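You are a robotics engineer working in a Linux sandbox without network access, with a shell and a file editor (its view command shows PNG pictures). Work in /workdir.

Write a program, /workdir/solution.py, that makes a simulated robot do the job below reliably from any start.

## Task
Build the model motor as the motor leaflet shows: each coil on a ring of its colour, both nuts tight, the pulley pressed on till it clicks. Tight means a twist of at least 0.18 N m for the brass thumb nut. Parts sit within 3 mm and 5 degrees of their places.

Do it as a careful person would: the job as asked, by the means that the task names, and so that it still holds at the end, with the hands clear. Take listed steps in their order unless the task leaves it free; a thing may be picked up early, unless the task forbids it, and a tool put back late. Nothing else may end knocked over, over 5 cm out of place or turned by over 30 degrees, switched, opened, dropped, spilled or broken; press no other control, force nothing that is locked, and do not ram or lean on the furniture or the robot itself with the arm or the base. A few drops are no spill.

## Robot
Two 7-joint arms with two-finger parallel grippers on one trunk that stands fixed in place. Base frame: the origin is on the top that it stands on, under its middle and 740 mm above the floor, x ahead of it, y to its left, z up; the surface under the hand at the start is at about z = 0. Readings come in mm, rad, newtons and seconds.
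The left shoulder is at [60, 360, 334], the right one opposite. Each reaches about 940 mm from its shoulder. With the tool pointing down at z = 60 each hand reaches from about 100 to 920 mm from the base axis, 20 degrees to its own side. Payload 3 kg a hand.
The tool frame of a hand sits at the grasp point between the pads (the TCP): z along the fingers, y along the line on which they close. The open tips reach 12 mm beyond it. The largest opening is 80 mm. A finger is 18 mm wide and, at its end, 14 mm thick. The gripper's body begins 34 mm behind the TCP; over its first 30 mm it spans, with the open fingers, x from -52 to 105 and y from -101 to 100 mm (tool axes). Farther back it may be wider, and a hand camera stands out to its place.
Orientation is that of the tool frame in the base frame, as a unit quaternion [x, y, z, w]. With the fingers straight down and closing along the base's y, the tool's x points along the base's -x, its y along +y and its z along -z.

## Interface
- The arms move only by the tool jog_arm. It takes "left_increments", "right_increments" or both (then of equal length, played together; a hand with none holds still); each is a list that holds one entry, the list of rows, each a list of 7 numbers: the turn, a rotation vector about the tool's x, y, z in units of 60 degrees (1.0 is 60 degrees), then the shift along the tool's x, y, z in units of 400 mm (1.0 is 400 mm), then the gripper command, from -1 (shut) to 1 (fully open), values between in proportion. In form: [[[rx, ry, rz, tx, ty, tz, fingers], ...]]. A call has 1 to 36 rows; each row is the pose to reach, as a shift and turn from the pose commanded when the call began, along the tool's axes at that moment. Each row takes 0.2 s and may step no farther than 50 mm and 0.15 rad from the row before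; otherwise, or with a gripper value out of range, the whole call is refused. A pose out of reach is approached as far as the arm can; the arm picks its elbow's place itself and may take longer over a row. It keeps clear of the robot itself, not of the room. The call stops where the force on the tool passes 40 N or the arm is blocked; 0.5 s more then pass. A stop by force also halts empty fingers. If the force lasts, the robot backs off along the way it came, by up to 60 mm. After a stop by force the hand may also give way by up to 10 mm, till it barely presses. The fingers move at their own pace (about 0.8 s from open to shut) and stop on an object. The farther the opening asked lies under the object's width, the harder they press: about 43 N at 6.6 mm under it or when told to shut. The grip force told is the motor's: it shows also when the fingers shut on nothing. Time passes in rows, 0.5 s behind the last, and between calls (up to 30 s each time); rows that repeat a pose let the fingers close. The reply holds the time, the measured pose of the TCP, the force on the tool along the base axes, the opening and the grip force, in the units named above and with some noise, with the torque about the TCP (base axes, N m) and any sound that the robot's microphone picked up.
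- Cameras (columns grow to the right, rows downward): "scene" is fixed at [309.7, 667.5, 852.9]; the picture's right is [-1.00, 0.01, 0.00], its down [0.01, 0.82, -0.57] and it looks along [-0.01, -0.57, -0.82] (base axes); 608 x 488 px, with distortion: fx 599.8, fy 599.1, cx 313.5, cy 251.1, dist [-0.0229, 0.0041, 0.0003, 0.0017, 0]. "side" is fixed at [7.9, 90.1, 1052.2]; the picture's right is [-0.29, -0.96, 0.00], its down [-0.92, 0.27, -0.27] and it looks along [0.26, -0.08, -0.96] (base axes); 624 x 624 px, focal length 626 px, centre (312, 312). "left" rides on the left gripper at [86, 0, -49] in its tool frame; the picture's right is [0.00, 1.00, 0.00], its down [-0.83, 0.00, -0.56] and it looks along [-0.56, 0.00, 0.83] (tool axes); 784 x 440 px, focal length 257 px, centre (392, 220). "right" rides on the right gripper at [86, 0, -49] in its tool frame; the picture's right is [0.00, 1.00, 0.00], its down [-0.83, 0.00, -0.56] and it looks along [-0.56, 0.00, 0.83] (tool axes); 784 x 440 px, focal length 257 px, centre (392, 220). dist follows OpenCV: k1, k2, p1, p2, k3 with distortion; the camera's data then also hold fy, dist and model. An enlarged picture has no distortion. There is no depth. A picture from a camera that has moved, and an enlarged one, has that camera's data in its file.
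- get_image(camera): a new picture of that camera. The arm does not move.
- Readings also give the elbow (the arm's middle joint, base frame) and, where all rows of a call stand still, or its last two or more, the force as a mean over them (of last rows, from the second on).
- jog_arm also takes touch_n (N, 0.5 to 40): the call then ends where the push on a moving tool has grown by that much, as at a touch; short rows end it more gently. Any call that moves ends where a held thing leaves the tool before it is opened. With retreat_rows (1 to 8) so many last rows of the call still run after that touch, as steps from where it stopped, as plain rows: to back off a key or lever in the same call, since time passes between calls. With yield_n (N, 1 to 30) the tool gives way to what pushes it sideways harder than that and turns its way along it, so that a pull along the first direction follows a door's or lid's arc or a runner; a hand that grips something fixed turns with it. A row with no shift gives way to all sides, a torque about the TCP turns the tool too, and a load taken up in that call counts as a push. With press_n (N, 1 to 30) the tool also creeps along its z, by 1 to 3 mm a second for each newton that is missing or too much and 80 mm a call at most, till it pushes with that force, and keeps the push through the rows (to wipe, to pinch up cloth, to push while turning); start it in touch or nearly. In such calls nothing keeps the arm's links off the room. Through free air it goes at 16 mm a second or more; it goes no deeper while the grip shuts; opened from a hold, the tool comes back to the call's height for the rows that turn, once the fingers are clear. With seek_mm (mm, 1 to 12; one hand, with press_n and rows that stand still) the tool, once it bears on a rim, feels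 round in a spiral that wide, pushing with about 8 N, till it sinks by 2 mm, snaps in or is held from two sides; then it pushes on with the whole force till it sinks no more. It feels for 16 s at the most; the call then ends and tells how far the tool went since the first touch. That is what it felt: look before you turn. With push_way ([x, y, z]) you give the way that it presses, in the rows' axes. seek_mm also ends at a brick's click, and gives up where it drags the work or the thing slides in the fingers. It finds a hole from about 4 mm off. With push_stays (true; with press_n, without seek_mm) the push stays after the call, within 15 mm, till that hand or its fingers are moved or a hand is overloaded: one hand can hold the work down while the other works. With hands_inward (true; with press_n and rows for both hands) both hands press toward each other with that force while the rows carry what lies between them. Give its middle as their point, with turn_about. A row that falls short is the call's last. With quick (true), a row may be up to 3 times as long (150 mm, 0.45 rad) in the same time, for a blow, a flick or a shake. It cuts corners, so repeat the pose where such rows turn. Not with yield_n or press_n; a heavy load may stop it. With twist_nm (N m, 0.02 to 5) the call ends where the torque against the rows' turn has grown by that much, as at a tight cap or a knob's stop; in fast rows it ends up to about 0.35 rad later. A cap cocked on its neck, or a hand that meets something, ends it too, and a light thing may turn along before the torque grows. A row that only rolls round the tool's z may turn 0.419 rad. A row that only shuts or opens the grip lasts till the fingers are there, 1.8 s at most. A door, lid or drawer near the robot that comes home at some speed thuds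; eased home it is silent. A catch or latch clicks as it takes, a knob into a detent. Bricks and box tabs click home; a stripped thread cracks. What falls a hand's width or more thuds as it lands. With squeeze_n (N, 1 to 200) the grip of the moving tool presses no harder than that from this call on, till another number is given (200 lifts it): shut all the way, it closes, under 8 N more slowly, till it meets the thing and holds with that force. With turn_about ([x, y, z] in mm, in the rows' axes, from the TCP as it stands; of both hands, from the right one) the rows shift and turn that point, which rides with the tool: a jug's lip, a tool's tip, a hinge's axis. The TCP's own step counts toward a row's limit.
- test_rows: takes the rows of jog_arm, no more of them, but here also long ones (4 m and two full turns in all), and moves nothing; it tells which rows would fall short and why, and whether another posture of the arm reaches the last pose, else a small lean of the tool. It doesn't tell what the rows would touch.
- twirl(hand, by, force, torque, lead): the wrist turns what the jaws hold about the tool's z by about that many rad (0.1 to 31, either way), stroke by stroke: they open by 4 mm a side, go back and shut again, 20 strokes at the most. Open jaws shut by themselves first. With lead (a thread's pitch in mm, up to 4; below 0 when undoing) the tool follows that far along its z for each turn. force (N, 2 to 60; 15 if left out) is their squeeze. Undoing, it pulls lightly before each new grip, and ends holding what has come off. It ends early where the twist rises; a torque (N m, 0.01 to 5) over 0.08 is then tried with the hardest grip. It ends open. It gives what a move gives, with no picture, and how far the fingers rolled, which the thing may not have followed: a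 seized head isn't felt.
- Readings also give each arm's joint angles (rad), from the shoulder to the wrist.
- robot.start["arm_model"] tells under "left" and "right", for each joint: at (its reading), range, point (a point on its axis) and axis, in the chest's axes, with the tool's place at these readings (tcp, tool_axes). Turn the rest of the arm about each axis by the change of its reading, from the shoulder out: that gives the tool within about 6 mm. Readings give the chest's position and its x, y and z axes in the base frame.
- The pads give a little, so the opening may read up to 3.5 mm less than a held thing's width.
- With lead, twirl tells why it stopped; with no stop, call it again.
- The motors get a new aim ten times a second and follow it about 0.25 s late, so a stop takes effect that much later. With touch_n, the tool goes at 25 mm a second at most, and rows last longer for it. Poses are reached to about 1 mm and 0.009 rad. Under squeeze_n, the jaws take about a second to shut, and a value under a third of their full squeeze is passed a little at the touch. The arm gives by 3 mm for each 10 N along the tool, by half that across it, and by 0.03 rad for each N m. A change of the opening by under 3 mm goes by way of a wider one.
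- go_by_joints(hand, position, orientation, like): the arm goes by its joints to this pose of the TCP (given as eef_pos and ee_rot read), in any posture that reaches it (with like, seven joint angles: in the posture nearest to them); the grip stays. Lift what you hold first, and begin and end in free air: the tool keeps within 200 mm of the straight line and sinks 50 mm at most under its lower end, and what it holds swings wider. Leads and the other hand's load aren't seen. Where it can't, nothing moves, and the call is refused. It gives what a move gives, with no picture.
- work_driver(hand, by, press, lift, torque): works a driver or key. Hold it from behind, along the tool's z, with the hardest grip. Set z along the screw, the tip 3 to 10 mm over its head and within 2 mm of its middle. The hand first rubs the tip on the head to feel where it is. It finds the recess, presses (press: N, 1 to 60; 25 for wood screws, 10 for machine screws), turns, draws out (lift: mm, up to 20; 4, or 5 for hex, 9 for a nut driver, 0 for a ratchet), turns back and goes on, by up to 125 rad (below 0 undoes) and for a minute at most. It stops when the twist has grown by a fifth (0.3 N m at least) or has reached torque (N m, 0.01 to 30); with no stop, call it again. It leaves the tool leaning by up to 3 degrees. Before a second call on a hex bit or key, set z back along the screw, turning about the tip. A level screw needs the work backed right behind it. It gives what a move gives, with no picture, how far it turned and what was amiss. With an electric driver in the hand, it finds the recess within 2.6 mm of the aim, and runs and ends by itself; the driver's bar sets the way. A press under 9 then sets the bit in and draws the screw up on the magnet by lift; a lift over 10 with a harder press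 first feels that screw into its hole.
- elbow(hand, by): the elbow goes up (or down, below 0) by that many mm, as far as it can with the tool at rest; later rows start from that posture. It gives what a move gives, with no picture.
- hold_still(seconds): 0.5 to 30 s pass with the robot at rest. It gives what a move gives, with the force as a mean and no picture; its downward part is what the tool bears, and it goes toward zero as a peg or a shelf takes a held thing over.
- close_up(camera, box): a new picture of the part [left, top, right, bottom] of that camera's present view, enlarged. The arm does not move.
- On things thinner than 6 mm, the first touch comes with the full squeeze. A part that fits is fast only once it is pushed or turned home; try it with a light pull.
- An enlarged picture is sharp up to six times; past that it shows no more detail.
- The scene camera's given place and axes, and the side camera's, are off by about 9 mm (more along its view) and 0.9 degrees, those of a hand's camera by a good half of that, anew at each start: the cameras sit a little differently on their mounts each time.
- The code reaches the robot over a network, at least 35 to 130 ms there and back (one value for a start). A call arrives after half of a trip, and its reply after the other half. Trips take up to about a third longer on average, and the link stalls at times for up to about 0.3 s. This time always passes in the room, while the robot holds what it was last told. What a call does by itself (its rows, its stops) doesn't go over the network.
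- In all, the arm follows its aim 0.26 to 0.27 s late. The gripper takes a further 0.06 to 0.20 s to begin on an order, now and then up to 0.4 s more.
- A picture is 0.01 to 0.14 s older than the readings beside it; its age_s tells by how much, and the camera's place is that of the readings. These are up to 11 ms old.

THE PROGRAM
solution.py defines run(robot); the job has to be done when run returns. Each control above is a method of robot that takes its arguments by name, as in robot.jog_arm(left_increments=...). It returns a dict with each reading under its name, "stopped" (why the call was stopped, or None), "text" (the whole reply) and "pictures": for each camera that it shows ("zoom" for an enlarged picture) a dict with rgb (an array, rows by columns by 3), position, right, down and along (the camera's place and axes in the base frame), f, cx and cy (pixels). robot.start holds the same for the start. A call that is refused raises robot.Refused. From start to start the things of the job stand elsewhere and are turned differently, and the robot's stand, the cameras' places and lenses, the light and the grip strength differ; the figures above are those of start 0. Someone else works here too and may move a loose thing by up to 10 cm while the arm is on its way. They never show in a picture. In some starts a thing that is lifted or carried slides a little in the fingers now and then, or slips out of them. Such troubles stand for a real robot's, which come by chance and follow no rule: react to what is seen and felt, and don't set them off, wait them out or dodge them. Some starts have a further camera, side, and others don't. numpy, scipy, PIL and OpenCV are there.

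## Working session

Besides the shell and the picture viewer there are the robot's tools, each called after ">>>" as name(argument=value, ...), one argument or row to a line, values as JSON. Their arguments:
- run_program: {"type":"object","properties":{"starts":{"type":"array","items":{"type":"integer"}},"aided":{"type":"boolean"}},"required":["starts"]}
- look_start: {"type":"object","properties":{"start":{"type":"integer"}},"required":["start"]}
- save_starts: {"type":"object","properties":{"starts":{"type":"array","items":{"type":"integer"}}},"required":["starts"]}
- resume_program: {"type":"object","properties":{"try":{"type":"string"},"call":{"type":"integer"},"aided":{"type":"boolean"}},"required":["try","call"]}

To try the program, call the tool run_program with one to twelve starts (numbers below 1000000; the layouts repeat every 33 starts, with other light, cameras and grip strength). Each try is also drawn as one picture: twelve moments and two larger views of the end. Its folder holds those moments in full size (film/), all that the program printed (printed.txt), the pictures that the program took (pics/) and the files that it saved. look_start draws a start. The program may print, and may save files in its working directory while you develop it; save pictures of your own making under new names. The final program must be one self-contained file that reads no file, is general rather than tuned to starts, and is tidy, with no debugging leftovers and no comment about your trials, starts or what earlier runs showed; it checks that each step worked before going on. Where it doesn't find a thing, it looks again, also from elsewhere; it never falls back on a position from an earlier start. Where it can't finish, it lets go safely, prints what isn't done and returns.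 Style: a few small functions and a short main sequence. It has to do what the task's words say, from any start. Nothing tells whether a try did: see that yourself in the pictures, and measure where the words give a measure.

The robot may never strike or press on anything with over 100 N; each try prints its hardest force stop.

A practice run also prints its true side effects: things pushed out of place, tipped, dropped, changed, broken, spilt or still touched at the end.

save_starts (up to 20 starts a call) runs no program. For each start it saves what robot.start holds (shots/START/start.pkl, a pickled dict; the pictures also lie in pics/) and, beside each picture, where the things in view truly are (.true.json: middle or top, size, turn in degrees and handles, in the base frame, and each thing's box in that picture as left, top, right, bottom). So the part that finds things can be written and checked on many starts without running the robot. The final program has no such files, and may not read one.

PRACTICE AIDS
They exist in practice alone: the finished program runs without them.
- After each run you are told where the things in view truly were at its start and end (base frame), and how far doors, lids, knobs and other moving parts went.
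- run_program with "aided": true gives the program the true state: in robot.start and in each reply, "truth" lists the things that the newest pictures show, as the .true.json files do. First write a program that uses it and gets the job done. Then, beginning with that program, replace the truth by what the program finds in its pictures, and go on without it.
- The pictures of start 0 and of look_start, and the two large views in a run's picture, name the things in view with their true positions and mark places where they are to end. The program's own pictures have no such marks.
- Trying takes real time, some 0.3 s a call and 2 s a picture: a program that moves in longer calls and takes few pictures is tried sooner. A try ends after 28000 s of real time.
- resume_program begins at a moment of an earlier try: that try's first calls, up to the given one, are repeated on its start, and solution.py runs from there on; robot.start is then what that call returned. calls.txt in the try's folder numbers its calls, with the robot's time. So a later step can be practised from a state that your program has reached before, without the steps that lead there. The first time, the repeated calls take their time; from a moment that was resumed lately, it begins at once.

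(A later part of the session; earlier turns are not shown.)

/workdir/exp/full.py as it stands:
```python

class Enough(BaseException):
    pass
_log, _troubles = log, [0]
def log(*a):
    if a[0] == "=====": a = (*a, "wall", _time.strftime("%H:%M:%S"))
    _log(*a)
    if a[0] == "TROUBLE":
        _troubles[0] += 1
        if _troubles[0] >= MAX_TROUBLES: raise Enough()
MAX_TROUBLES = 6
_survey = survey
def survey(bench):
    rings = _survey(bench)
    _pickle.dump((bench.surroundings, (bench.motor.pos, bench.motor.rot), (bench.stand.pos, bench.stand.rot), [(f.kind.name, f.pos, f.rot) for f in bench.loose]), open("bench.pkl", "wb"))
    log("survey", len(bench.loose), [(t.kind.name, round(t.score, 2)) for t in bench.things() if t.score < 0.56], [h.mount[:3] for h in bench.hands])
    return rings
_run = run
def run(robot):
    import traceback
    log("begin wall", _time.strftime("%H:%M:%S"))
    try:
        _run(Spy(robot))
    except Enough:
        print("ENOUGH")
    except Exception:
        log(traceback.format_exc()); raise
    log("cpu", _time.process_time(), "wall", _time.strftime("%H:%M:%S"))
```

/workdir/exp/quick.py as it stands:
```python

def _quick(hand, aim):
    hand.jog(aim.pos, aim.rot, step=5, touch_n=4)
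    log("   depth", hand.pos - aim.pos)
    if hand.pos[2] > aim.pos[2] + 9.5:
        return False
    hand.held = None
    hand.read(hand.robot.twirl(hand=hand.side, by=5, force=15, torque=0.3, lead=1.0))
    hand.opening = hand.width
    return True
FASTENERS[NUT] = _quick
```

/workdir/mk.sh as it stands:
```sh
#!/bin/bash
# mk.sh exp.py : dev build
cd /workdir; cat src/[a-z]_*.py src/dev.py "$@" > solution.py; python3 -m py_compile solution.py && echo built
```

```bash
cd /workdir && cat src/h_bench.py src/j_main.py
```

```text
# ---------------------------------------------------------------- the bench

EYE, SIGHT = np.array([86.0, 0.0, -49.0]), np.array([-0.56, 0.0, 0.83])  # a hand's camera in the tool frame


class Bench:
    """The hands, and what is known of the things about them."""

    def __init__(self, robot):
        self.hands = [Hand(robot, side) for side in ("left", "right")]
        self.surroundings = robot_cloud(self.hands)
        self.motor = self.stand = None  # the motor is the base plate with all that sits on it
        self.wanted = list(PARTS)  # the kinds of the parts that are not yet on the motor
        self.loose = []
        self.last = None  # the plan that a hand last went for
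        self.failed = []  # plans that came to nothing in this step

    def things(self):
        return [thing for thing in (self.motor, self.stand, *self.loose) if thing]

    def parts(self, kind):
        return [thing for thing in self.loose if thing.kind is kind]

    def cloud(self, without=None):
        return np.vstack([self.surroundings] + [thing.skin for thing in self.things() if thing is not without])

    def add(self, kind, seat):
        """Notes that a part is on the motor."""
        self.wanted.remove(kind)
        self.failed = []
        self.motor = replace(self.motor, kind=replace(PLATE, shape=self.motor.shape + kind.shape.at(seat)))

    def park(self, hand):
        """Takes a hand high up to its own side; False if it does not get there."""
        side = np.sign(hand.chain.shoulder[1])
        pos = np.array([150.0, 750.0 * side, 380.0])
        if gap(hand.pos, pos) < 20:
            return True
        plans = reachable([Plan(hand, pos, pointing(yaw * side), pos) for yaw in (75, 0, 150)], self.surroundings)
        for rise in (0, 100):
            if rise:
                hand.jog(hand.aim[0] + rise * UP, touch_n=10)
            if any(travel(plan, self.cloud()) for plan in plans):
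                return True
        return False

    def arrive(self, plans):
        """Takes a hand over the first plan that proves possible, the other hand out of its way; None if none does."""
        tried, failures = [], Counter()
        for plan in sorted(plans, key=lambda plan: plan.cost + 30 * sum(map(plan.resembles, self.failed))):
            hand, group = plan.hand, (plan.hand, round(plan.rot[2, 0], 1))
            if failures[group] >= 6 or any(map(plan.resembles, tried)):
                continue
            tried.append(plan)
            failures[group] += 1
            self.last = plan
            if not self.park(self.hands[hand is self.hands[0]]):
                raise Trouble("the other arm does not get out of the way")
            if not hand.may_reach(plan.over, plan.rot):
                continue
            if not hand.held and abs(hand.width - plan.opening) > 1.5:
                hand.fingers(plan.opening)
            if travel(plan, self.cloud()) and hand.can_jog(plan.pos, plan.rot):
                return plan
        return None

    def levels(self, centre, reach):
        """The places about a centre at which a loose part could rest: on the table, on the stand and on the motor."""
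        flat = grid(centre * [1, 1, 0], reach, 2)
        on_stand = self.stand.covers(flat) if self.stand else np.zeros(len(flat), bool)
        over_motor = flat[self.motor.covers(flat) & (gap(flat, self.motor.pos) > 20)]
        rods, on_motor = np.array(self.motor.shape.rods), []
        margins = cdist(over_motor[:, :2], self.motor.at(rods[:, :3] * [1, 1, 0])[:, :2]) - rods[:, 2]
        for z in {*rods[rods[:, 2] > 40, 4], *(block[3] for block in self.motor.shape.blocks)}:
            rising = (rods[:, 3] < z + 10) & (rods[:, 4] > z)
            on_motor.append(over_motor[(margins[:, rising] > 11).all(1)] + z * UP)
        return flat[~on_stand & ~self.motor.covers(flat)], flat[on_stand] + SLAB_TOP * UP, np.vstack(on_motor)


def look(hand, point=None, span=None):
    """A view from a hand's camera: all of it, or enlarged so that it is about span wide at a point."""
    if point is None:
        return View(hand.robot.get_image(camera=hand.side)["pictures"][hand.side], hand)
    lens = hand.robot.start["pictures"][hand.side]
    size = np.array(lens["rgb"].shape[1::-1])
    x, y, depth = np.array([[0, 1, 0], np.cross(SIGHT, [0, 1, 0]), SIGHT]) @ (hand.rot.T @ (point - hand.pos) - EYE)
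    half = size * np.clip(span * lens["f"] / depth / size[0], 1 / 6, 1) / 2
    middle = np.clip(size / 2 + lens["f"] * np.array([x, y]) / depth, half, size - half)
    reply = hand.robot.close_up(camera=hand.side, box=np.r_[middle - half, middle + half].round().astype(int).tolist())
    return View(reply["pictures"]["zoom"], hand)


def sweep(bench, hand, middle=0.0, reach=900.0, shift=0.0):
    """Views from high over a hand's half of the table, each a wide one and one twice as large."""
    side = np.sign(hand.chain.shoulder[1])
    rot, pairs = pointing(-90 * side, 34), []
    eyes = [np.array([x + shift, side * (20 + 100 * k + shift), 480])
            for k, x in enumerate((300, 380, 260, 340, 410, 280, 360, 290, 370))]
    for eye in eyes[::1 if abs(hand.pos[1]) < 400 else -1]:
        pos = eye - rot @ EYE
        if abs(eye[1] - middle) < reach and bench.arrive(reachable([Plan(hand, pos, rot, pos)], bench.surroundings)):
            pairs.append((look(hand), look(hand, eye * [1, 1, 0], 730)))
    return [wide for wide, _ in pairs], [large for _, large in pairs]


def near_views(bench, hand):
    """Views of the base plate from close by, with the hand turned another way for each."""
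    target, cloud, views = bench.motor.at(30 * UP), bench.cloud(), []
    for wish in (0, 34, 0, 34):
        plans = []
        for yaw, tilt, distance in product(range(0, 360, 20), (0, 34), (200, 280)):
            rot = pointing(yaw, tilt)
            pos = target - rot @ (EYE + distance * SIGHT)
            if all(angle(rot[:, 1], view.tool[1][:, 1]) > 55 for view in views):
                plans.append(Plan(hand, pos, rot, pos, 4 * (tilt != wish) + distance / 10))
        if bench.arrive(reachable(with_room(plans, cloud, 20), cloud)):
            views.append(look(hand, target, 380))
    return views


def take_stock(bench, wide, large):
    """Finds the stand and the loose parts in the views of a sweep; each is first looked for where its kind is kept."""
    area, found = (np.array([330.0, bench.motor.pos[1], 0.0]), (400, 540)), []
    bench.stand = next(iter(search(STAND, wide, np.vstack(bench.levels(*area)[:2]) * [1, 1, 0])), None)
    table, stand, motor = bench.levels(*area)
    clear = table[KDTree(bench.surroundings[:, :2]).query(table[:, :2], distance_upper_bound=20)[0] > 20]
    orders = {SPACER: (stand, motor, clear), ROTOR: (np.vstack([table, stand * [1, 1, 0]]), stand, motor)}
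    for kind, count in Counter(bench.wanted).items():
        own = []
        for places in orders.get(kind, (table, stand, motor)):
            if sum(thing.score > SURE + 0.06 for thing in own) < count:
                own = apart(own + search(kind, large, places, count, [bench.motor]), 15)
        found += own[:count + 2]
    bench.loose = []
    for thing in apart(found, 12):
        if len(bench.parts(thing.kind)) < bench.wanted.count(thing.kind):
            bench.loose.append(thing)


def survey(bench):
    """Looks over the table: finds the base plate, fits the cameras to it, finds the parts and maps all else."""
    for hand in bench.hands:
        hand.jog(np.array([min(hand.pos[0], 520), hand.pos[1], 400.0]))
    wide, large = {}, {}
    for shift in (0, 50):
        for hand in bench.hands:
            wide[hand], large[hand] = sweep(bench, hand, shift=shift)
            hand.white = white_of(wide[hand])
        plates = search(PLATE, sum(wide.values(), []), grid(np.array([380.0, 0.0, 0.0]), (300, 760), 2))
        if plates:
            break
    else:
        raise Trouble("the base plate is not to be seen")
    far = {}
    for hand in bench.hands:
        far[hand] = nearest(wide[hand], plates[0], 4) + nearest(large[hand], plates[0], 4)
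    for hand in sorted(bench.hands, key=lambda hand: -gap(hand.chain.shoulder, plates[0].pos)):
        bench.motor = calibrate(plates[0], far[hand], 10)
    reliefs = {view: points for views in wide.values() for view, points in relief(views).items()}
    bench.surroundings = np.vstack([robot_cloud(bench.hands), obstacles(agreed_points(reliefs), [bench.motor])])
    for hand in bench.hands[::-1]:
        near = near_views(bench, hand)
        plate = calibrate(bench.motor, far[hand] + near, 6)
        bench.motor = plate if len(near) > 2 else bench.motor
    take_stock(bench, sum(wide.values(), []), sum(large.values(), []))
    bench.surroundings = np.vstack([robot_cloud(bench.hands), obstacles(agreed_points(reliefs), bench.things())])
    return [ring_tint(sum(large.values(), []), bench.motor.at(core + SLAB_TOP * UP)) for core in CORES]


def ring_tint(views, centre):
    """The colour of the ring round a core."""
    hsv = np.vstack([colours(view, centre + ring(15.7, 40)) for view in views if gap(view.eye, centre) < 200])
    return max(COILS, key=lambda tint: tinted(hsv, tint).sum())


def look_round(bench, shift, screens):
    """Finds the motor, the stand and the loose parts anew, from above; gives the best views of the motor."""
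    wide, large = [], []
    for hand in bench.hands:
        own = sweep(bench, hand, bench.motor.pos[1], 480, shift)
        wide, large = wide + own[0], large + own[1]
    bench.motor = refound(bench.motor, nearest(wide, bench.motor, 3), screens, 160)
    take_stock(bench, wide, large)
    return nearest(large, bench.motor, 4)


def refound(motor, views, screens, reach=24):
    """The motor as some views show it: about where it was, or else pushed aside by up to reach."""
    found = best(settled(motor, views, size, screens) for size in (1.5, 4.0))
    if found.score < SURE + 0.1:
        poses = [Thing(motor.kind, np.zeros(3), turn("z", yaw) @ motor.rot) for yaw in np.linspace(-reach, reach, 17) / 4]
        for guess in apart(guesses(poses, views[0], grid(motor.pos, reach, 4), 4.0, screens), 10)[:4]:
            other = settled(guess, views, 4.0, screens)
            found = other if other.score > max(found.score + 0.05, 0.8 * SURE) else found
    dump("motor", views, guess=motor, found=[found], screens=list(screens))
    return found

# ---------------------------------------------------------------- the job

def leaflet(rings):
    """The steps of the leaflet in their order, given the colours of the rings."""
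    coils = [Step(COILS[tint], core + 20 * UP, 46) for tint in ("red", "yellow", "blue")
             for core, own in zip(CORES, rings) if own == tint]
    return [Step(BUSH, 12 * UP, 20), *coils, Step(ROTOR, 14 * UP, 30),
            *(Step(SPACER, stud + 20 * UP, 100) for stud in STUDS), Step(BRIDGE, 80 * UP, 118), Step(BUSH, 82 * UP, 118),
            *(Step(NUT, stud + 90 * UP, 100) for stud in STUDS), Step(PULLEY, 106 * UP, 118)]


def free_hands(bench):
    """Puts down what a hand holds, and lifts the hands out of the work."""
    for hand in bench.hands:
        try:
            if hand.held:
                set_down(bench, hand)
        except Trouble as trouble:
            print(f"putting a part down: {trouble}")
            if hand.held:
                hand.held = None
                hand.jog(hand.aim[0] * [1, 1, 0], step=10, touch_n=4)
        if hand.pos[2] < 170:
            hand.fingers(hand.width + SPARE)
            hand.jog(hand.aim[0] * [1, 1, 0] + 170 * UP, step=20, touch_n=15)


def try_step(bench, step):
    """Fetches a part, turns it over on the table as often as it needs, and puts it on the motor."""
    for _ in range(4):
        hand = fetch(bench, step)
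        if put_on(bench, hand, step):
            if step.kind in FASTENERS or sits(bench, [look(hand)], step):
                return
            raise Trouble("it is not on its seat")
        set_down(bench, hand)
    raise Trouble("it does not go on")


def carry_out(bench, step):
    """Does one step; after a mishap it looks round again and starts the step afresh."""
    for attempt in range(8):
        try:
            views = attempt and look_round(bench, 40 * (attempt % 3 - 1), [step.done(bench.motor)])
            if not (views and sits(bench, views, step)):
                try_step(bench, step)
            return bench.add(step.kind, step.seat)
        except Trouble as trouble:
            print(f"{step.kind.name}: {trouble}")
            log("TROUBLE", trouble)
            bench.failed.append(bench.last)
            free_hands(bench)
    raise Trouble(f"the {step.kind.name} could not be put on")


def run(robot):
    bench = Bench(robot)
    try:
        for step in leaflet(survey(bench)):
            log("=====", step.kind.name, robot.n)
            carry_out(bench, step)
        print("The motor is built.")
    except Trouble as trouble:
        print(f"Stopped: {trouble}. Not on the motor: {', '.join(kind.name for kind in bench.wanted)}.")
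    free_hands(bench)
    for hand in bench.hands:
        bench.park(hand)
```

```bash
cd /workdir && cat src/i_handle.py
```

```text
# ---------------------------------------------------------------- taking and putting down

TILTS = (0, 15, -15, 30, -30, 48)  # at which a hand can work just over the table
SPARE = 10.0  # the fingers open so much wider than a part
HOVER = 22.0  # a held part is looked at this far over the place where it enters


@dataclass(eq=False)
class Step:
    """A part of the leaflet: its seat on the base plate, and the height of its foot as it begins to enter."""
    kind: Kind
    seat: np.ndarray
    entry: float

    def done(self, motor):
        """The part as it is to sit."""
        return Thing(self.kind, motor.at(self.seat), motor.rot)


def grasps(hand, thing, bold=False):
    """The poses in which a hand could grip a thing; with bold ones the closing fingers shift or turn it a little."""
    kind, plans = thing.kind, []
    level = abs(thing.axis[2]) > 0.97
    length = thing.rot[:, 1] if kind is BRIDGE else thing.axis
    bearing = np.degrees(np.arctan2(length[1], length[0]))
    yaws = range(0, 360, 10 if bold else 15) if level and kind is not BRIDGE else (bearing, bearing + 180)
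    offsets = (0, 30, -30, 55, -55, 82, -82) if kind is BRIDGE else (0,)
    ends = [thing, thing.reversed()] if kind.reversible and not level else [thing]
    shifts = (0, 7, -7, 14, -14, 20, -20) if bold and (kind.small or kind is BRIDGE) else (0,)
    skews = (0, 20, -20, 35, -35) if bold and kind.small and not level else (0,)
    tips = [corners[:6] for corners in hand_boxes(kind.width)]
    floor = thing.skin[:, 2].min() + (kind.ledge if thing.axis[2] > 0.97 else 1.5)
    for yaw, tilt, offset, end, shift, skew in product(yaws, TILTS, offsets, ends, shifts, skews):
        rot = pointing(yaw, tilt)
        waist = end.at([0, offset, 7 if kind is ROTOR and thing.axis[2] < 0 else kind.waist])
        pos = waist - rot @ PAD
        pos[2] += max(0, floor - lowest(pos, rot, tips))
        held, rot = end.within(pos, rot), turn("z", skew) @ rot
        pos = waist + turn("z", skew) @ (pos - waist) + shift * rot[:, 1]
        cost = 0.2 * abs(tilt) * level + 0.08 * abs(offset) + abs(shift) + 0.5 * abs(skew) + 2 * (hand.pos[2] > 350)
        opening = kind.width + (6 if bold else SPARE) + 2 * abs(shift) + 0.25 * abs(skew)
        plans.append(Plan(hand, pos, rot, pos + (50 if bold else 90) * UP, cost, opening=opening, thing=thing, held=held))
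    return [plan for plan in plans if kind.small or plan.room(thing.skin) > 1]


def placing(hand, held, goal, rise):
    """The pose of a hand that brings what it holds to a goal."""
    rot = goal.rot @ held.rot.T
    pos = goal.pos - rot @ held.pos
    return Plan(hand, pos, rot, pos + rise * UP, opening=held.kind.width + 5, thing=goal, held=held)


def placings(bench, hand, held, step):
    """The ways in which a hand could bring what it holds to its seat, the cheapest first."""
    if step.kind is NUT and angle(held.axis, -UP) > 4:
        return []
    goal, cloud = step.done(bench.motor), bench.cloud()
    plans = [placing(hand, held, replace(goal, rot=goal.rot @ turn("z", yaw)), step.entry - step.seat[2] + HOVER)
             for yaw in range(0, 360, 180 if step.kind is BRIDGE else 15)]
    return reachable(with_room(plans, cloud), cloud, 0.15 * (step.kind is NUT))


def leans(held):
    """How far from upright a held thing would be at each tilt of the hand."""
    return np.array([angle(pointing(0, tilt) @ held.axis, UP) for tilt in TILTS])


def possible_grasps(bench, thing, cloud, bold):
    return reachable(with_room([plan for hand in bench.hands for plan in grasps(hand, thing, bold)], cloud), cloud)


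def grasp_plans(bench, step, bold):
    """The ways to take a part for a step; the best are those from which it can go straight to its seat."""
    plans, onward = [], {}
    for thing in bench.parts(step.kind):
        plans += possible_grasps(bench, thing, bench.cloud(thing), bold)
    for plan in plans:
        key = plan.hand, *np.round(np.r_[plan.held.axis * 20, plan.held.pos / 4])
        if key not in onward:
            ways = placings(bench, plan.hand, plan.held, step)
            onward[key] = ways[0].cost if ways else 200 + 3 * leans(plan.held).min()
        plan.cost += onward[key]
    return sorted(plans, key=lambda plan: plan.cost)


def pushes(bench, thing):
    """The ways in which shut fingers could push a thing to where it can be gripped."""
    cloud, bearing = bench.cloud(thing), np.degrees(np.arctan2(thing.rot[1, 1], thing.rot[0, 1]))
    foot = thing.skin[:, 2].min()
    hindrances = KDTree(cloud[cloud[:, 2] > foot + 3])
    for yaw, length in product(bearing + np.arange(0, 360, 90 if thing.kind is BRIDGE else 45), (30, 60, 100)):
        way = turn("z", yaw)[:, 0]
        if hindrances.query(thing.skin[::3] + np.linspace(10, length, 8)[:, None, None] * way)[0].min() < 6:
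            continue
        after = possible_grasps(bench, thing.moved(length * way), cloud, thing.kind is BRIDGE)
        pos = thing.middle * [1, 1, 0] + (((thing.skin - thing.middle) @ way).min() - 21) * way + (foot + 15) * UP
        for hand, quarter in product(bench.hands, (0, 90, 180, 270)) if after else ():
            plan = Plan(hand, pos, pointing(yaw + quarter), pos + 90 * UP, after[0].cost + 0.1 * length, opening=0.0)
            stroke = (length + 8) * way
            if replace(plan, pos=pos + stroke, over=plan.over + stroke).room(cloud) > 2:
                yield replace(plan, stroke=stroke)


def nudge(bench, kind):
    """Pushes a part that no hand can grip out into the open."""
    plans = [plan for thing in bench.parts(kind) for plan in pushes(bench, thing)]
    plan = bench.arrive(reachable(with_room(plans, bench.cloud()), bench.cloud()))
    if plan:
        plan.hand.ease(plan.pos, plan.rot)
        plan.hand.jog(plan.pos + plan.stroke, step=10, touch_n=10)
        plan.hand.jog(plan.hand.aim[0] - 0.1 * plan.stroke + 90 * UP, step=20)


def close_look(bench, hand, thing):
    """A loose thing as the hand's camera shows it from close by."""
    view = look(hand, thing.middle, 2.2 * np.ptp(thing.skin, axis=0).max() + 60)
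    screens = [bench.motor, bench.stand] if bench.stand else [bench.motor]
    if thing.kind.small:
        seen = examined(thing.kind, thing.middle * [1, 1, 0] + thing.skin[:, 2].min() * UP, [view], screens)
    else:
        seen = settled(thing, [view], 3.0, screens)
    dump("close", [view], guess=thing, found=[seen], screens=screens)
    log("   close look", thing.kind.name, seen.middle - thing.middle, round(angle(seen.axis, UP)), round(seen.score, 2))
    if seen.score < 0.85 * SURE:
        raise Trouble("it is no longer where it was")
    return seen


def fetch(bench, step):
    """Takes a part for a step, and tells which hand holds it."""
    for _ in range(3):
        for bold in (False, True):
            if plan := bench.arrive(grasp_plans(bench, step, bold)):
                break
        else:
            nudge(bench, step.kind)
            raise Trouble("no hand gets at it" if bench.parts(step.kind) else "it is not to be seen")
        log("   plan", plan.hand.side, "bold" * bold, "tilt", round(np.degrees(np.arcsin(plan.rot[2, 0]))), "cost", round(plan.cost), "open", plan.opening, plan.thing.middle)
        hand = plan.hand
        hand.ease(plan.pos + 40 * UP, plan.rot)
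        seen = close_look(bench, hand, plan.thing)
        bench.loose[bench.loose.index(plan.thing)] = seen
        aim = min(grasps(hand, seen, bold), key=plan.apart)
        if plan.apart(aim) < 12:
            break
        hand.jog(plan.over)
    else:
        raise Trouble("it does not look the same twice")
    hand.go(aim.pos + 25 * UP, aim.rot)
    hand.ease(aim.pos, aim.rot)
    hand.fingers(0)
    if not -4.5 < hand.width - step.kind.width < 1.5:
        raise Trouble("the fingers did not close on it")
    held = aim.held.moved(hand.rot.T @ (aim.pos - hand.pos) * [1, 0, 1])
    hand.ease(aim.pos + 15 * UP, aim.rot)
    bench.loose.remove(seen)
    hand.held = held
    hand.jog(aim.over, step=20)
    return hand


def free_spots(bench):
    """Places on the table near the motor with room about them, the roomiest first."""
    spots = grid(np.array([350.0, 0.7 * bench.motor.pos[1], 0.0]), (150, 330), 30)
    room = np.minimum(KDTree(bench.cloud()[:, :2]).query(spots[:, :2])[0], 100)
    cramp = sum(np.maximum(400 - gap(spots, hand.chain.shoulder), 0) for hand in bench.hands)
    merits = room - 0.5 * cramp - 0.05 * gap(spots, bench.motor.pos)
    marks = [Thing(BUSH, spot, score=merit) for spot, merit in zip(spots[room > 40], merits[room > 40])]
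    return [mark.pos for mark in apart(marks, 70)[:5]]


def set_down(bench, hand):
    """Puts a held part on the table, as nearly upright as the hand can."""
    held, plans, cloud = hand.held, [], bench.cloud()
    tips = [corners[:6] for corners in hand_boxes(hand.width)]
    for (rank, spot), (tilt, lean) in product(enumerate(free_spots(bench)), zip(TILTS, leans(held))):
        for yaw in range(0, 360, 30) if lean < leans(held).min() + 20 else ():
            rot = pointing(yaw, tilt)
            pos = spot - rot @ held.middle * [1, 1, 0]
            pos[2] = max(0.5 - (held.skin @ rot[2]).min(), 1.5 - lowest(np.zeros(3), rot, tips))
            plans.append(Plan(hand, pos, rot, pos + 80 * UP, 3 * rank + 2 * lean + 0.1 * abs(tilt),
                              opening=held.kind.width + SPARE))
    plan = bench.arrive(reachable(with_room(plans, cloud, 8), cloud))
    if not plan:
        raise Trouble("there is nowhere to put it down")
    hand.jog(plan.pos, plan.rot, step=10, touch_n=4)
    left = held.moved(hand.pos, hand.rot)
    hand.release()
    hand.jog(plan.pos + 40 * UP)
    bench.loose.append(min((pose.moved(left.middle * [1, 1, 0]) for pose in resting(left.kind, left.kind.tilts)),
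                           key=lambda pose: angle(pose.axis, left.axis)))
    bench.loose[-1] = close_look(bench, hand, bench.loose[-1])
    hand.jog(plan.over)


# ---------------------------------------------------------------- putting parts on the motor

def in_hand(hand):
    """The held part in the tool frame, as the hand's camera shows it; between the pads it can slide and swing."""
    held, pad = hand.held.moved(hand.pos, hand.rot), hand.pos + hand.rot @ PAD
    view = look(hand, held.middle, 2 * np.ptp(held.skin, axis=0).max() + 40)
    slides = grid(np.zeros(3), 12, 1)[:, [0, 2, 1]] @ hand.rot.T
    swung = [held.moved(-pad).moved(pad, spin(hand.rot[:, 1] * a)) for a in np.linspace(-0.7, 0.7, 15)]
    as_gripped, shifted = (fit(guess, [view], [2, 0.3, 2, 0.01, 0.1, 0.01], scales(held, [view], 1.5), hand.rot)
                           for guess in (held, best(placed(pose, view, slides) for pose in swung)))
    seen = shifted if shifted.score > as_gripped.score + 0.08 else as_gripped
    new = seen.within(hand.pos, hand.rot)
    dump("hand", [view], guess=held, found=[seen])
    log("   in hand", new.pos - hand.held.pos, np.degrees(Rotation.from_matrix(new.rot @ hand.held.rot.T).as_rotvec()), round(as_gripped.score, 2), round(shifted.score, 2), "at", new.pos)
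    if seen.score < 0.6 * SURE:
        raise Trouble("the camera does not show it between the fingers")
    return seen.within(hand.pos, hand.rot)


def line_up(bench, hand, step):
    """Brings the held part over its seat, by sight; gives the pose that seats it, or None if there is no way."""
    for _ in range(4):
        plan = bench.arrive(placings(bench, hand, hand.held, step))
        if not plan:
            return None
        goal, before = plan.thing.within(bench.motor.pos, bench.motor.rot), bench.motor
        hand.held = in_hand(hand)
        bench.motor = refound(bench.motor, [look(hand)], [hand.held.moved(hand.pos, hand.rot)])
        if bench.motor.score < 0.8 * SURE:
            raise Trouble("the base plate is not where it was")
        log("   motor", bench.motor.pos, bench.motor.pos - before.pos, round(np.degrees(np.arctan2(bench.motor.rot[1, 0], bench.motor.rot[0, 0])), 2), round(bench.motor.score, 2))
        aim = placing(hand, hand.held, goal.moved(bench.motor.pos, bench.motor.rot), plan.over[2] - plan.pos[2])
        if plan.apart(aim) < 8:
            return aim
    raise Trouble("it does not stay over its seat")


def slide_on(hand, aim):
    """Lowers a part to its seat, feeling for the way in if it catches; True if it got there or will slide there."""
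    enough = aim.pos[2] + (45 if hand.held.kind is SPACER else 2)
    hand.jog(aim.pos - 6 * UP, aim.rot, step=5, touch_n=6)
    log("   depth", hand.pos - aim.pos)
    for _ in range(2):
        if hand.pos[2] > enough:
            hand.jog(rest=3, press_n=12, seek_mm=3, push_way=(-hand.rot[2]).tolist())
            log("   SEEK depth", hand.pos - aim.pos)
    return hand.pos[2] < enough


def screw_on(hand, aim):
    """Runs a nut down its stud and tightens it; True once it is tight on its seat."""
    hand.jog(aim.pos, aim.rot, step=5, touch_n=4)
    log("   depth", hand.pos - aim.pos)
    if hand.pos[2] > aim.pos[2] + 9.5:
        return False
    hand.held = None
    for _ in range(6):
        reply = hand.read(hand.robot.twirl(hand=hand.side, by=31, force=15, torque=0.3, lead=1.0))
        hand.opening = hand.width
        log("   depth", hand.pos - aim.pos)
        if "rose to the torque" in reply["text"] and hand.pos[2] < aim.pos[2] + 3:
            return True
    raise Trouble("it does not get tight on its seat")


def press_on(hand, aim):
    """Presses the pulley on, harder and harder; True once it clicks."""
    replies = [hand.jog(aim.pos - 3 * UP, aim.rot, step=5, touch_n=6)]
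    for options in ({"press_n": 12, "seek_mm": 3}, {"press_n": 20}, {"press_n": 28}):
        log("   depth", hand.pos - aim.pos)
        if not any("snap" in reply["text"] for reply in replies):
            replies.append(hand.jog(rest=4, push_way=(-hand.rot[2]).tolist(), **options))
    return any("snap" in reply["text"] for reply in replies)


FASTENERS = {NUT: screw_on, PULLEY: press_on}  # whether these parts are home is felt or heard, not seen


def put_on(bench, hand, step):
    """Puts the held part on the motor and lets go; False if the part is still in the hand."""
    for _ in range(3):
        aim = line_up(bench, hand, step)
        if not aim:
            break
        hand.go(aim.over - (HOVER - 4) * UP, aim.rot)
        if FASTENERS.get(step.kind, slide_on)(hand, aim):
            hand.release(5)
            hand.jog(hand.aim[0] + 45 * UP, step=25)
            return True
        hand.jog(hand.aim[0] + (aim.over - hand.pos)[2] * UP, step=15)
    return False


def sits(bench, views, step):
    """Whether some views show the part of a step on its seat; one that is stuck above it is noted as loose."""
    bench.motor = refound(bench.motor, views, [step.done(bench.motor)])
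    goal, heights = step.done(bench.motor), np.arange(step.entry - step.seat[2] + 2)[:, None] * UP
    seen = best(fit(guess, views, [0.7, 0.7, 3, 0.05, 0.05, 0.005], scales(goal, views, 1.5), screens=[bench.motor])
                for guess in (goal, placed(goal, views[0], heights, [bench.motor])))
    dump("sits", views, guess=goal, found=[seen], screens=[bench.motor])
    log("   sits", seen.pos - goal.pos, round(angle(seen.axis, UP), 1), round(seen.score, 2))
    if seen.score < 0.8 * SURE:
        return False
    bench.loose = [thing for thing in bench.loose if gap(thing.middle, seen.middle) > 10 or thing.kind is not step.kind]
    if step.kind in FASTENERS or np.linalg.norm(seen.middle - goal.middle) > 3 or angle(seen.axis, UP) > 5:
        bench.loose.append(seen)
        return False
    return True
```

```bash
cd /workdir && ./mk.sh exp/full.py exp/quick.py; cat lg.sh; ls runs
```

```text
built
#!/bin/bash
# lg.sh RUN PATTERN [before] [after] [width]
grep -v 'test_rows.*every row' runs/$1/log.txt | sed 's/np.float64//g;s/array//g;s/it found no way there; nothing moved//;s/the commanded pose is now the measured one//;s/go_by_joints/go/;s/jog_arm/jog/;s/ T-\?[0-9.]* / /' | grep -m${6:-1} -B${3:-5} -A${4:-3} -- "$2" | cut -c1-${5:-190}
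003_start0
004_start0
005_start0
006_start0
007_start0
007_start1
007_start11
007_start19
007_start20
007_start21
007_start22
007_start29
007_start4
007_start5
007_start7
007_start9
008_start0
009_start0
010_start0
011_start0
012_start0
013_start0
014_start0
015_start0
016_start0
017_start28
018_start0
019_start34
019_start36
019_start38
019_start39
019_start40
019_start42
019_start52
019_start53
019_start54
019_start55
019_start62
019_start64
020_start0
020_start8
021_start1
021_start20
021_start7
021_start8
022_start100
022_start102
022_start104
022_start107
022_start121
022_start130
023_start0
024_start0
024_start1
024_start8
```

>>> run_program(
  starts=[133,135,137,140,154,163,139,152,161,138],
)

```text
start 133: the program ran to its end; ended at 1187 s after 857 calls; force stops 0; side effects: none; picture: runs/025_start133/film.png
truly, at the start (base frame, mm): red coil middle [97.0, 182.0, 12.0], turned 55.0 degrees; yellow coil middle [288.0, 271.0, 12.0], turned 32.0 degrees; blue coil middle [149.0, 32.0, 12.0], turned -26.0 degrees; red coil middle [180.0, 242.0, 12.0], turned -52.0 degrees; yellow coil middle [287.0, 189.0, 12.0], turned 68.0 degrees; blue coil middle [253.0, 367.0, 12.0], turned -75.0 degrees; spacer tube middle [269.0, -302.0, 50.0], turned -105.0 degrees; spacer tube middle [417.0, -201.0, 50.0], turned -105.0 degrees; bronze bush middle [145.0, -193.0, 9.0], turned -179.0 degrees; magnet rotor middle [372.0, -288.0, 56.0], turned -105.0 degrees; bearing bridge middle [457.0, 197.0, 5.0], turned -95.0 degrees; bronze bush middle [299.0, -101.0, 9.0], turned -88.0 degrees; brass thumb nut middle [376.0, 168.0, 8.0], turned 170.0 degrees; brass thumb nut middle [533.0, 323.0, 8.0], turned -128.0 degrees; belt pulley middle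 [199.0, 156.0, 8.0], turned 7.0 degrees; motor leaflet middle [607.0, 43.0, 133.0], turned -88.0 degrees
truly, at the end (base frame, mm): red coil middle [291.0, 67.0, 32.0], turned 73.0 degrees; yellow coil middle [358.0, 29.0, 32.0], turned 17.0 degrees; blue coil middle [335.0, 66.0, 32.0], turned -91.0 degrees; red coil middle [336.0, -9.0, 32.0], turned 9.0 degrees; yellow coil middle [270.0, 29.0, 32.0], turned 38.0 degrees; blue coil middle [291.0, -9.0, 32.0], turned 90.0 degrees; spacer tube middle [314.0, -57.0, 50.0], turned -38.0 degrees; spacer tube middle [314.0, 115.0, 50.0], turned -142.0 degrees; bronze bush middle [313.0, 29.0, 21.0], turned -119.0 degrees; magnet rotor middle [313.0, 28.0, 66.0], turned -90.0 degrees; bearing bridge middle [313.0, 29.0, 85.0], turned 90.0 degrees; bronze bush middle [313.0, 28.0, 91.0], turned 150.0 degrees; brass thumb nut middle [425.0, 117.0, 8.0], turned -97.0 degrees; brass thumb nut middle [360.0, -58.0, 28.0], turned -113.0 degrees; belt pulley middle [313.0, 28.0, 114.0], turned 22.0 degrees; blue knurled nut middle [175.0, -754.0, 91.0], turned -90.0 degrees
truly, parts that move: press lever turns from 0 (shut) to 90 (open) degrees: -0 at the start, -0 to -0 on the way, -0 at the end
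bridge: it slipped out of the fingers
bridge: the camera does not show it between the fingers
putting a part down: it is no longer where it was
bush: the hand met something on its way
The motor is built.

start 135: the simulator could not run this start; take another

start 137: the simulator could not run this start; take another

start 140: the program ran to its end; ended at 884 s after 552 calls; force stops 0; side effects: none; picture: runs/025_start140/film.png
truly, at the start (base frame, mm): red coil middle [444.0, 104.0, 12.0], turned -152.0 degrees; yellow coil middle [453.0, 156.0, 12.0], turned -178.0 degrees; blue coil middle [173.0, 119.0, 12.0], turned -96.0 degrees; red coil middle [106.0, 218.0, 12.0], turned 180.0 degrees; yellow coil middle [274.0, 194.0, 12.0], turned 72.0 degrees; blue coil middle [96.0, 155.0, 12.0], turned -51.0 degrees; spacer tube middle [253.0, -341.0, 50.0], turned -65.0 degrees; spacer tube middle [304.0, -168.0, 50.0], turned -65.0 degrees; bronze bush middle [183.0, -26.0, 9.0], turned 136.0 degrees; magnet rotor middle [324.0, -264.0, 56.0], turned -65.0 degrees; bearing bridge middle [414.0, 318.0, 5.0], turned -93.0 degrees; bronze bush middle [148.0, -98.0, 9.0], turned -94.0 degrees; brass thumb nut middle [228.0, 332.0, 8.0], turned 107.0 degrees; brass thumb nut middle [249.0, 260.0, 8.0], turned -10.0 degrees; belt pulley middle [572.0, 250.0, 8.0], turned -147.0 degrees; motor leaflet middle [598.0, -72.0, 133.0], turned -93.0 degrees
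truly, at the end (base frame, mm): red coil middle [292.0, 63.0, 32.0], turned -76.0 degrees; yellow coil middle [357.0, 25.0, 32.0], turned -148.0 degrees; blue coil middle [336.0, 63.0, 32.0], turned 176.0 degrees; red coil middle [336.0, -13.0, 32.0], turned -104.0 degrees; yellow coil middle [270.0, 24.0, 32.0], turned -49.0 degrees; blue coil middle [293.0, -14.0, 32.0], turned -34.0 degrees; spacer tube middle [315.0, -61.0, 50.0], turned -96.0 degrees; spacer tube middle [313.0, 111.0, 50.0], turned -35.0 degrees; bronze bush middle [313.0, 24.0, 91.0], turned 165.0 degrees; magnet rotor middle [313.0, 24.0, 66.0], turned -34.0 degrees; bearing bridge middle [313.0, 24.0, 85.0], turned -89.0 degrees; bronze bush middle [313.0, 24.0, 21.0], turned -48.0 degrees; brass thumb nut middle [315.0, -62.0, 103.0], turned 155.0 degrees; brass thumb nut middle [313.0, 110.0, 103.0], turned 15.0 degrees; belt pulley middle [313.0, 24.0, 114.0], turned -176.0 degrees; blue knurled nut middle [175.0, -754.0, 91.0], turned -90.0 degrees
truly, parts that move: dynamo trainer load dial turns from 0 (shut) to 100 (open) degrees: 0 at the start, 0 to 0 on the way, 0 at the end
The motor is built.

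start 154: the simulator could not run this start; take another

start 163: the program ran to its end; ended at 1070 s after 810 calls; force stops 0; side effects: none; picture: runs/025_start163/film.png
truly, at the start (base frame, mm): red coil middle [450.0, 216.0, 12.0], turned -36.0 degrees; yellow coil middle [120.0, 52.0, 12.0], turned -10.0 degrees; blue coil middle [191.0, -61.0, 12.0], turned 135.0 degrees; red coil middle [262.0, 255.0, 12.0], turned -179.0 degrees; yellow coil middle [318.0, 266.0, 12.0], turned 113.0 degrees; blue coil middle [325.0, 196.0, 12.0], turned 1.0 degrees; spacer tube middle [255.0, -276.0, 50.0], turned -92.0 degrees; spacer tube middle [377.0, -144.0, 50.0], turned -92.0 degrees; bronze bush middle [250.0, -327.0, 9.0], turned 46.0 degrees; magnet rotor middle [429.0, -279.0, 52.0], turned -14.0 degrees; bearing bridge middle [441.0, 71.0, 5.0], turned -80.0 degrees; bronze bush middle [186.0, -325.0, 9.0], turned 76.0 degrees; brass thumb nut middle [258.0, 301.0, 8.0], turned -166.0 degrees; brass thumb nut middle [244.0, 366.0, 8.0], turned -144.0 degrees; belt pulley middle [419.0, 341.0, 8.0], turned -34.0 degrees; motor leaflet middle [590.0, 23.0, 133.0], turned -90.0 degrees
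truly, at the end (base frame, mm): red coil middle [293.0, 68.0, 32.0], turned -51.0 degrees; yellow coil middle [271.0, 30.0, 32.0], turned -40.0 degrees; blue coil middle [294.0, -9.0, 32.0], turned -90.0 degrees; red coil middle [338.0, -8.0, 32.0], turned -119.0 degrees; yellow coil middle [359.0, 30.0, 32.0], turned 24.0 degrees; blue coil middle [337.0, 68.0, 32.0], turned -60.0 degrees; spacer tube middle [315.0, -55.0, 50.0], turned -137.0 degrees; spacer tube middle [315.0, 115.0, 50.0], turned -126.0 degrees; bronze bush middle [315.0, 30.0, 21.0], turned -52.0 degrees; magnet rotor middle [316.0, 30.0, 66.0], turned 45.0 degrees; bearing bridge middle [315.0, 30.0, 85.0], turned -90.0 degrees; bronze bush middle [186.0, -325.0, 9.0], turned 76.0 degrees; brass thumb nut middle [258.0, 301.0, 8.0], turned -166.0 degrees; brass thumb nut middle [244.0, 366.0, 8.0], turned -144.0 degrees; belt pulley middle [419.0, 341.0, 8.0], turned -34.0 degrees; rotor stand middle [322.0, -216.0, 17.0], turned -92.0 degrees
bridge: no hand gets at it
bush: the fingers did not close on it
bush: the fingers did not close on it
bush: the fingers did not close on it
bush: the fingers did not close on it
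bush: the fingers did not close on it
ENOUGH

start 139: the simulator could not run this start; take another

start 152: the simulator could not run this start; take another

start 161: the program ran to its end; ended at 992 s after 680 calls; force stops 0; side effects: none; picture: runs/025_start161/film.png
truly, at the start (base frame, mm): red coil middle [105.0, 42.0, 12.0], turned -10.0 degrees; yellow coil middle [98.0, 156.0, 12.0], turned 177.0 degrees; blue coil middle [191.0, 306.0, 12.0], turned -120.0 degrees; red coil middle [254.0, 145.0, 12.0], turned 53.0 degrees; yellow coil middle [178.0, 193.0, 12.0], turned 98.0 degrees; blue coil middle [-13.0, 179.0, 12.0], turned 18.0 degrees; spacer tube middle [253.0, -349.0, 50.0], turned -75.0 degrees; spacer tube middle [331.0, -187.0, 50.0], turned -75.0 degrees; bronze bush middle [310.0, 125.0, 9.0], turned -70.0 degrees; magnet rotor middle [24.0, -183.0, 52.0], turned -27.0 degrees; bearing bridge middle [368.0, 252.0, 5.0], turned -84.0 degrees; bronze bush middle [129.0, -39.0, 9.0], turned -52.0 degrees; brass thumb nut middle [571.0, 217.0, 8.0], turned -25.0 degrees; brass thumb nut middle [150.0, 103.0, 8.0], turned 82.0 degrees; belt pulley middle [278.0, 270.0, 8.0], turned -52.0 degrees; motor leaflet middle [558.0, -75.0, 133.0], turned -90.0 degrees
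truly, at the end (base frame, mm): red coil middle [286.0, -57.0, 32.0], turned -25.0 degrees; yellow coil middle [220.0, -19.0, 32.0], turned 102.0 degrees; blue coil middle [286.0, 19.0, 32.0], turned -68.0 degrees; red coil middle [242.0, 19.0, 32.0], turned 45.0 degrees; yellow coil middle [308.0, -20.0, 32.0], turned 25.0 degrees; blue coil middle [242.0, -58.0, 32.0], turned 136.0 degrees; spacer tube middle [263.0, -105.0, 50.0], turned -129.0 degrees; spacer tube middle [264.0, 66.0, 50.0], turned -30.0 degrees; bronze bush middle [264.0, -19.0, 91.0], turned -115.0 degrees; magnet rotor middle [264.0, -20.0, 66.0], turned -148.0 degrees; bearing bridge middle [264.0, -19.0, 85.0], turned -90.0 degrees; bronze bush middle [264.0, -20.0, 21.0], turned -43.0 degrees; brass thumb nut middle [157.0, -114.0, 8.0], turned -31.0 degrees; brass thumb nut middle [264.0, 66.0, 103.0], turned 179.0 degrees; belt pulley middle [264.0, -19.0, 114.0], turned -79.0 degrees; blue knurled nut middle [125.0, -804.0, 91.0], turned -90.0 degrees
truly, parts that move: dynamo crank turns from 0 (shut) to 360 (open) degrees: 0 at the start, 0 to 0 on the way, 0 at the end; press lever turns from 0 (shut) to 90 (open) degrees: -0 at the start, -0 to -0 on the way, -0 at the end; dynamo trainer load dial turns from 0 (shut) to 100 (open) degrees: 0 at the start, 0 to 0 on the way, 0 at the end
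spacer: no hand gets at it
The motor is built.

start 138: the program ran to its end; ended at 916 s after 719 calls; force stops 0; side effects: none; picture: runs/025_start138/film.png
truly, at the start (base frame, mm): red coil middle [156.0, 248.0, 12.0], turned 73.0 degrees; yellow coil middle [142.0, 103.0, 12.0], turned -164.0 degrees; blue coil middle [211.0, 370.0, 12.0], turned -65.0 degrees; red coil middle [216.0, 198.0, 12.0], turned -132.0 degrees; yellow coil middle [304.0, 204.0, 12.0], turned -179.0 degrees; blue coil middle [343.0, 391.0, 12.0], turned 57.0 degrees; spacer tube middle [265.0, -256.0, 50.0], turned -112.0 degrees; spacer tube middle [425.0, -175.0, 50.0], turned -112.0 degrees; bronze bush middle [196.0, -268.0, 9.0], turned 64.0 degrees; magnet rotor middle [382.0, -349.0, 52.0], turned -100.0 degrees; bearing bridge middle [441.0, 204.0, 5.0], turned -87.0 degrees; bronze bush middle [267.0, -144.0, 9.0], turned 151.0 degrees; brass thumb nut middle [454.0, 25.0, 8.0], turned 14.0 degrees; brass thumb nut middle [444.0, -40.0, 8.0], turned -141.0 degrees; belt pulley middle [353.0, 322.0, 8.0], turned -18.0 degrees; motor leaflet middle [592.0, 85.0, 133.0], turned -90.0 degrees
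truly, at the end (base frame, mm): red coil middle [337.0, -8.0, 32.0], turned 134.0 degrees; yellow coil middle [359.0, 30.0, 32.0], turned 30.0 degrees; blue coil middle [293.0, -8.0, 32.0], turned 107.0 degrees; red coil middle [293.0, 68.0, 32.0], turned -177.0 degrees; yellow coil middle [271.0, 30.0, 32.0], turned 166.0 degrees; blue coil middle [337.0, 68.0, 32.0], turned 102.0 degrees; spacer tube middle [315.0, -56.0, 50.0], turned -52.0 degrees; spacer tube middle [315.0, 117.0, 50.0], turned -146.0 degrees; bronze bush middle [315.0, 30.0, 21.0], turned -22.0 degrees; magnet rotor middle [315.0, 30.0, 66.0], turned -82.0 degrees; bearing bridge middle [339.0, 107.0, 36.0], turned -172.0 degrees; bronze bush middle [267.0, -144.0, 9.0], turned 151.0 degrees; brass thumb nut middle [454.0, 25.0, 8.0], turned 14.0 degrees; brass thumb nut middle [444.0, -40.0, 8.0], turned -141.0 degrees; belt pulley middle [353.0, 322.0, 8.0], turned -18.0 degrees; motor base middle [315.0, 30.0, 50.0], turned -90.0 degrees
bridge: it slipped out of the fingers
bridge: it is not to be seen
bridge: it is not to be seen
bridge: it is not to be seen
bridge: it is not to be seen
bridge: it is not to be seen
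ENOUGH
```

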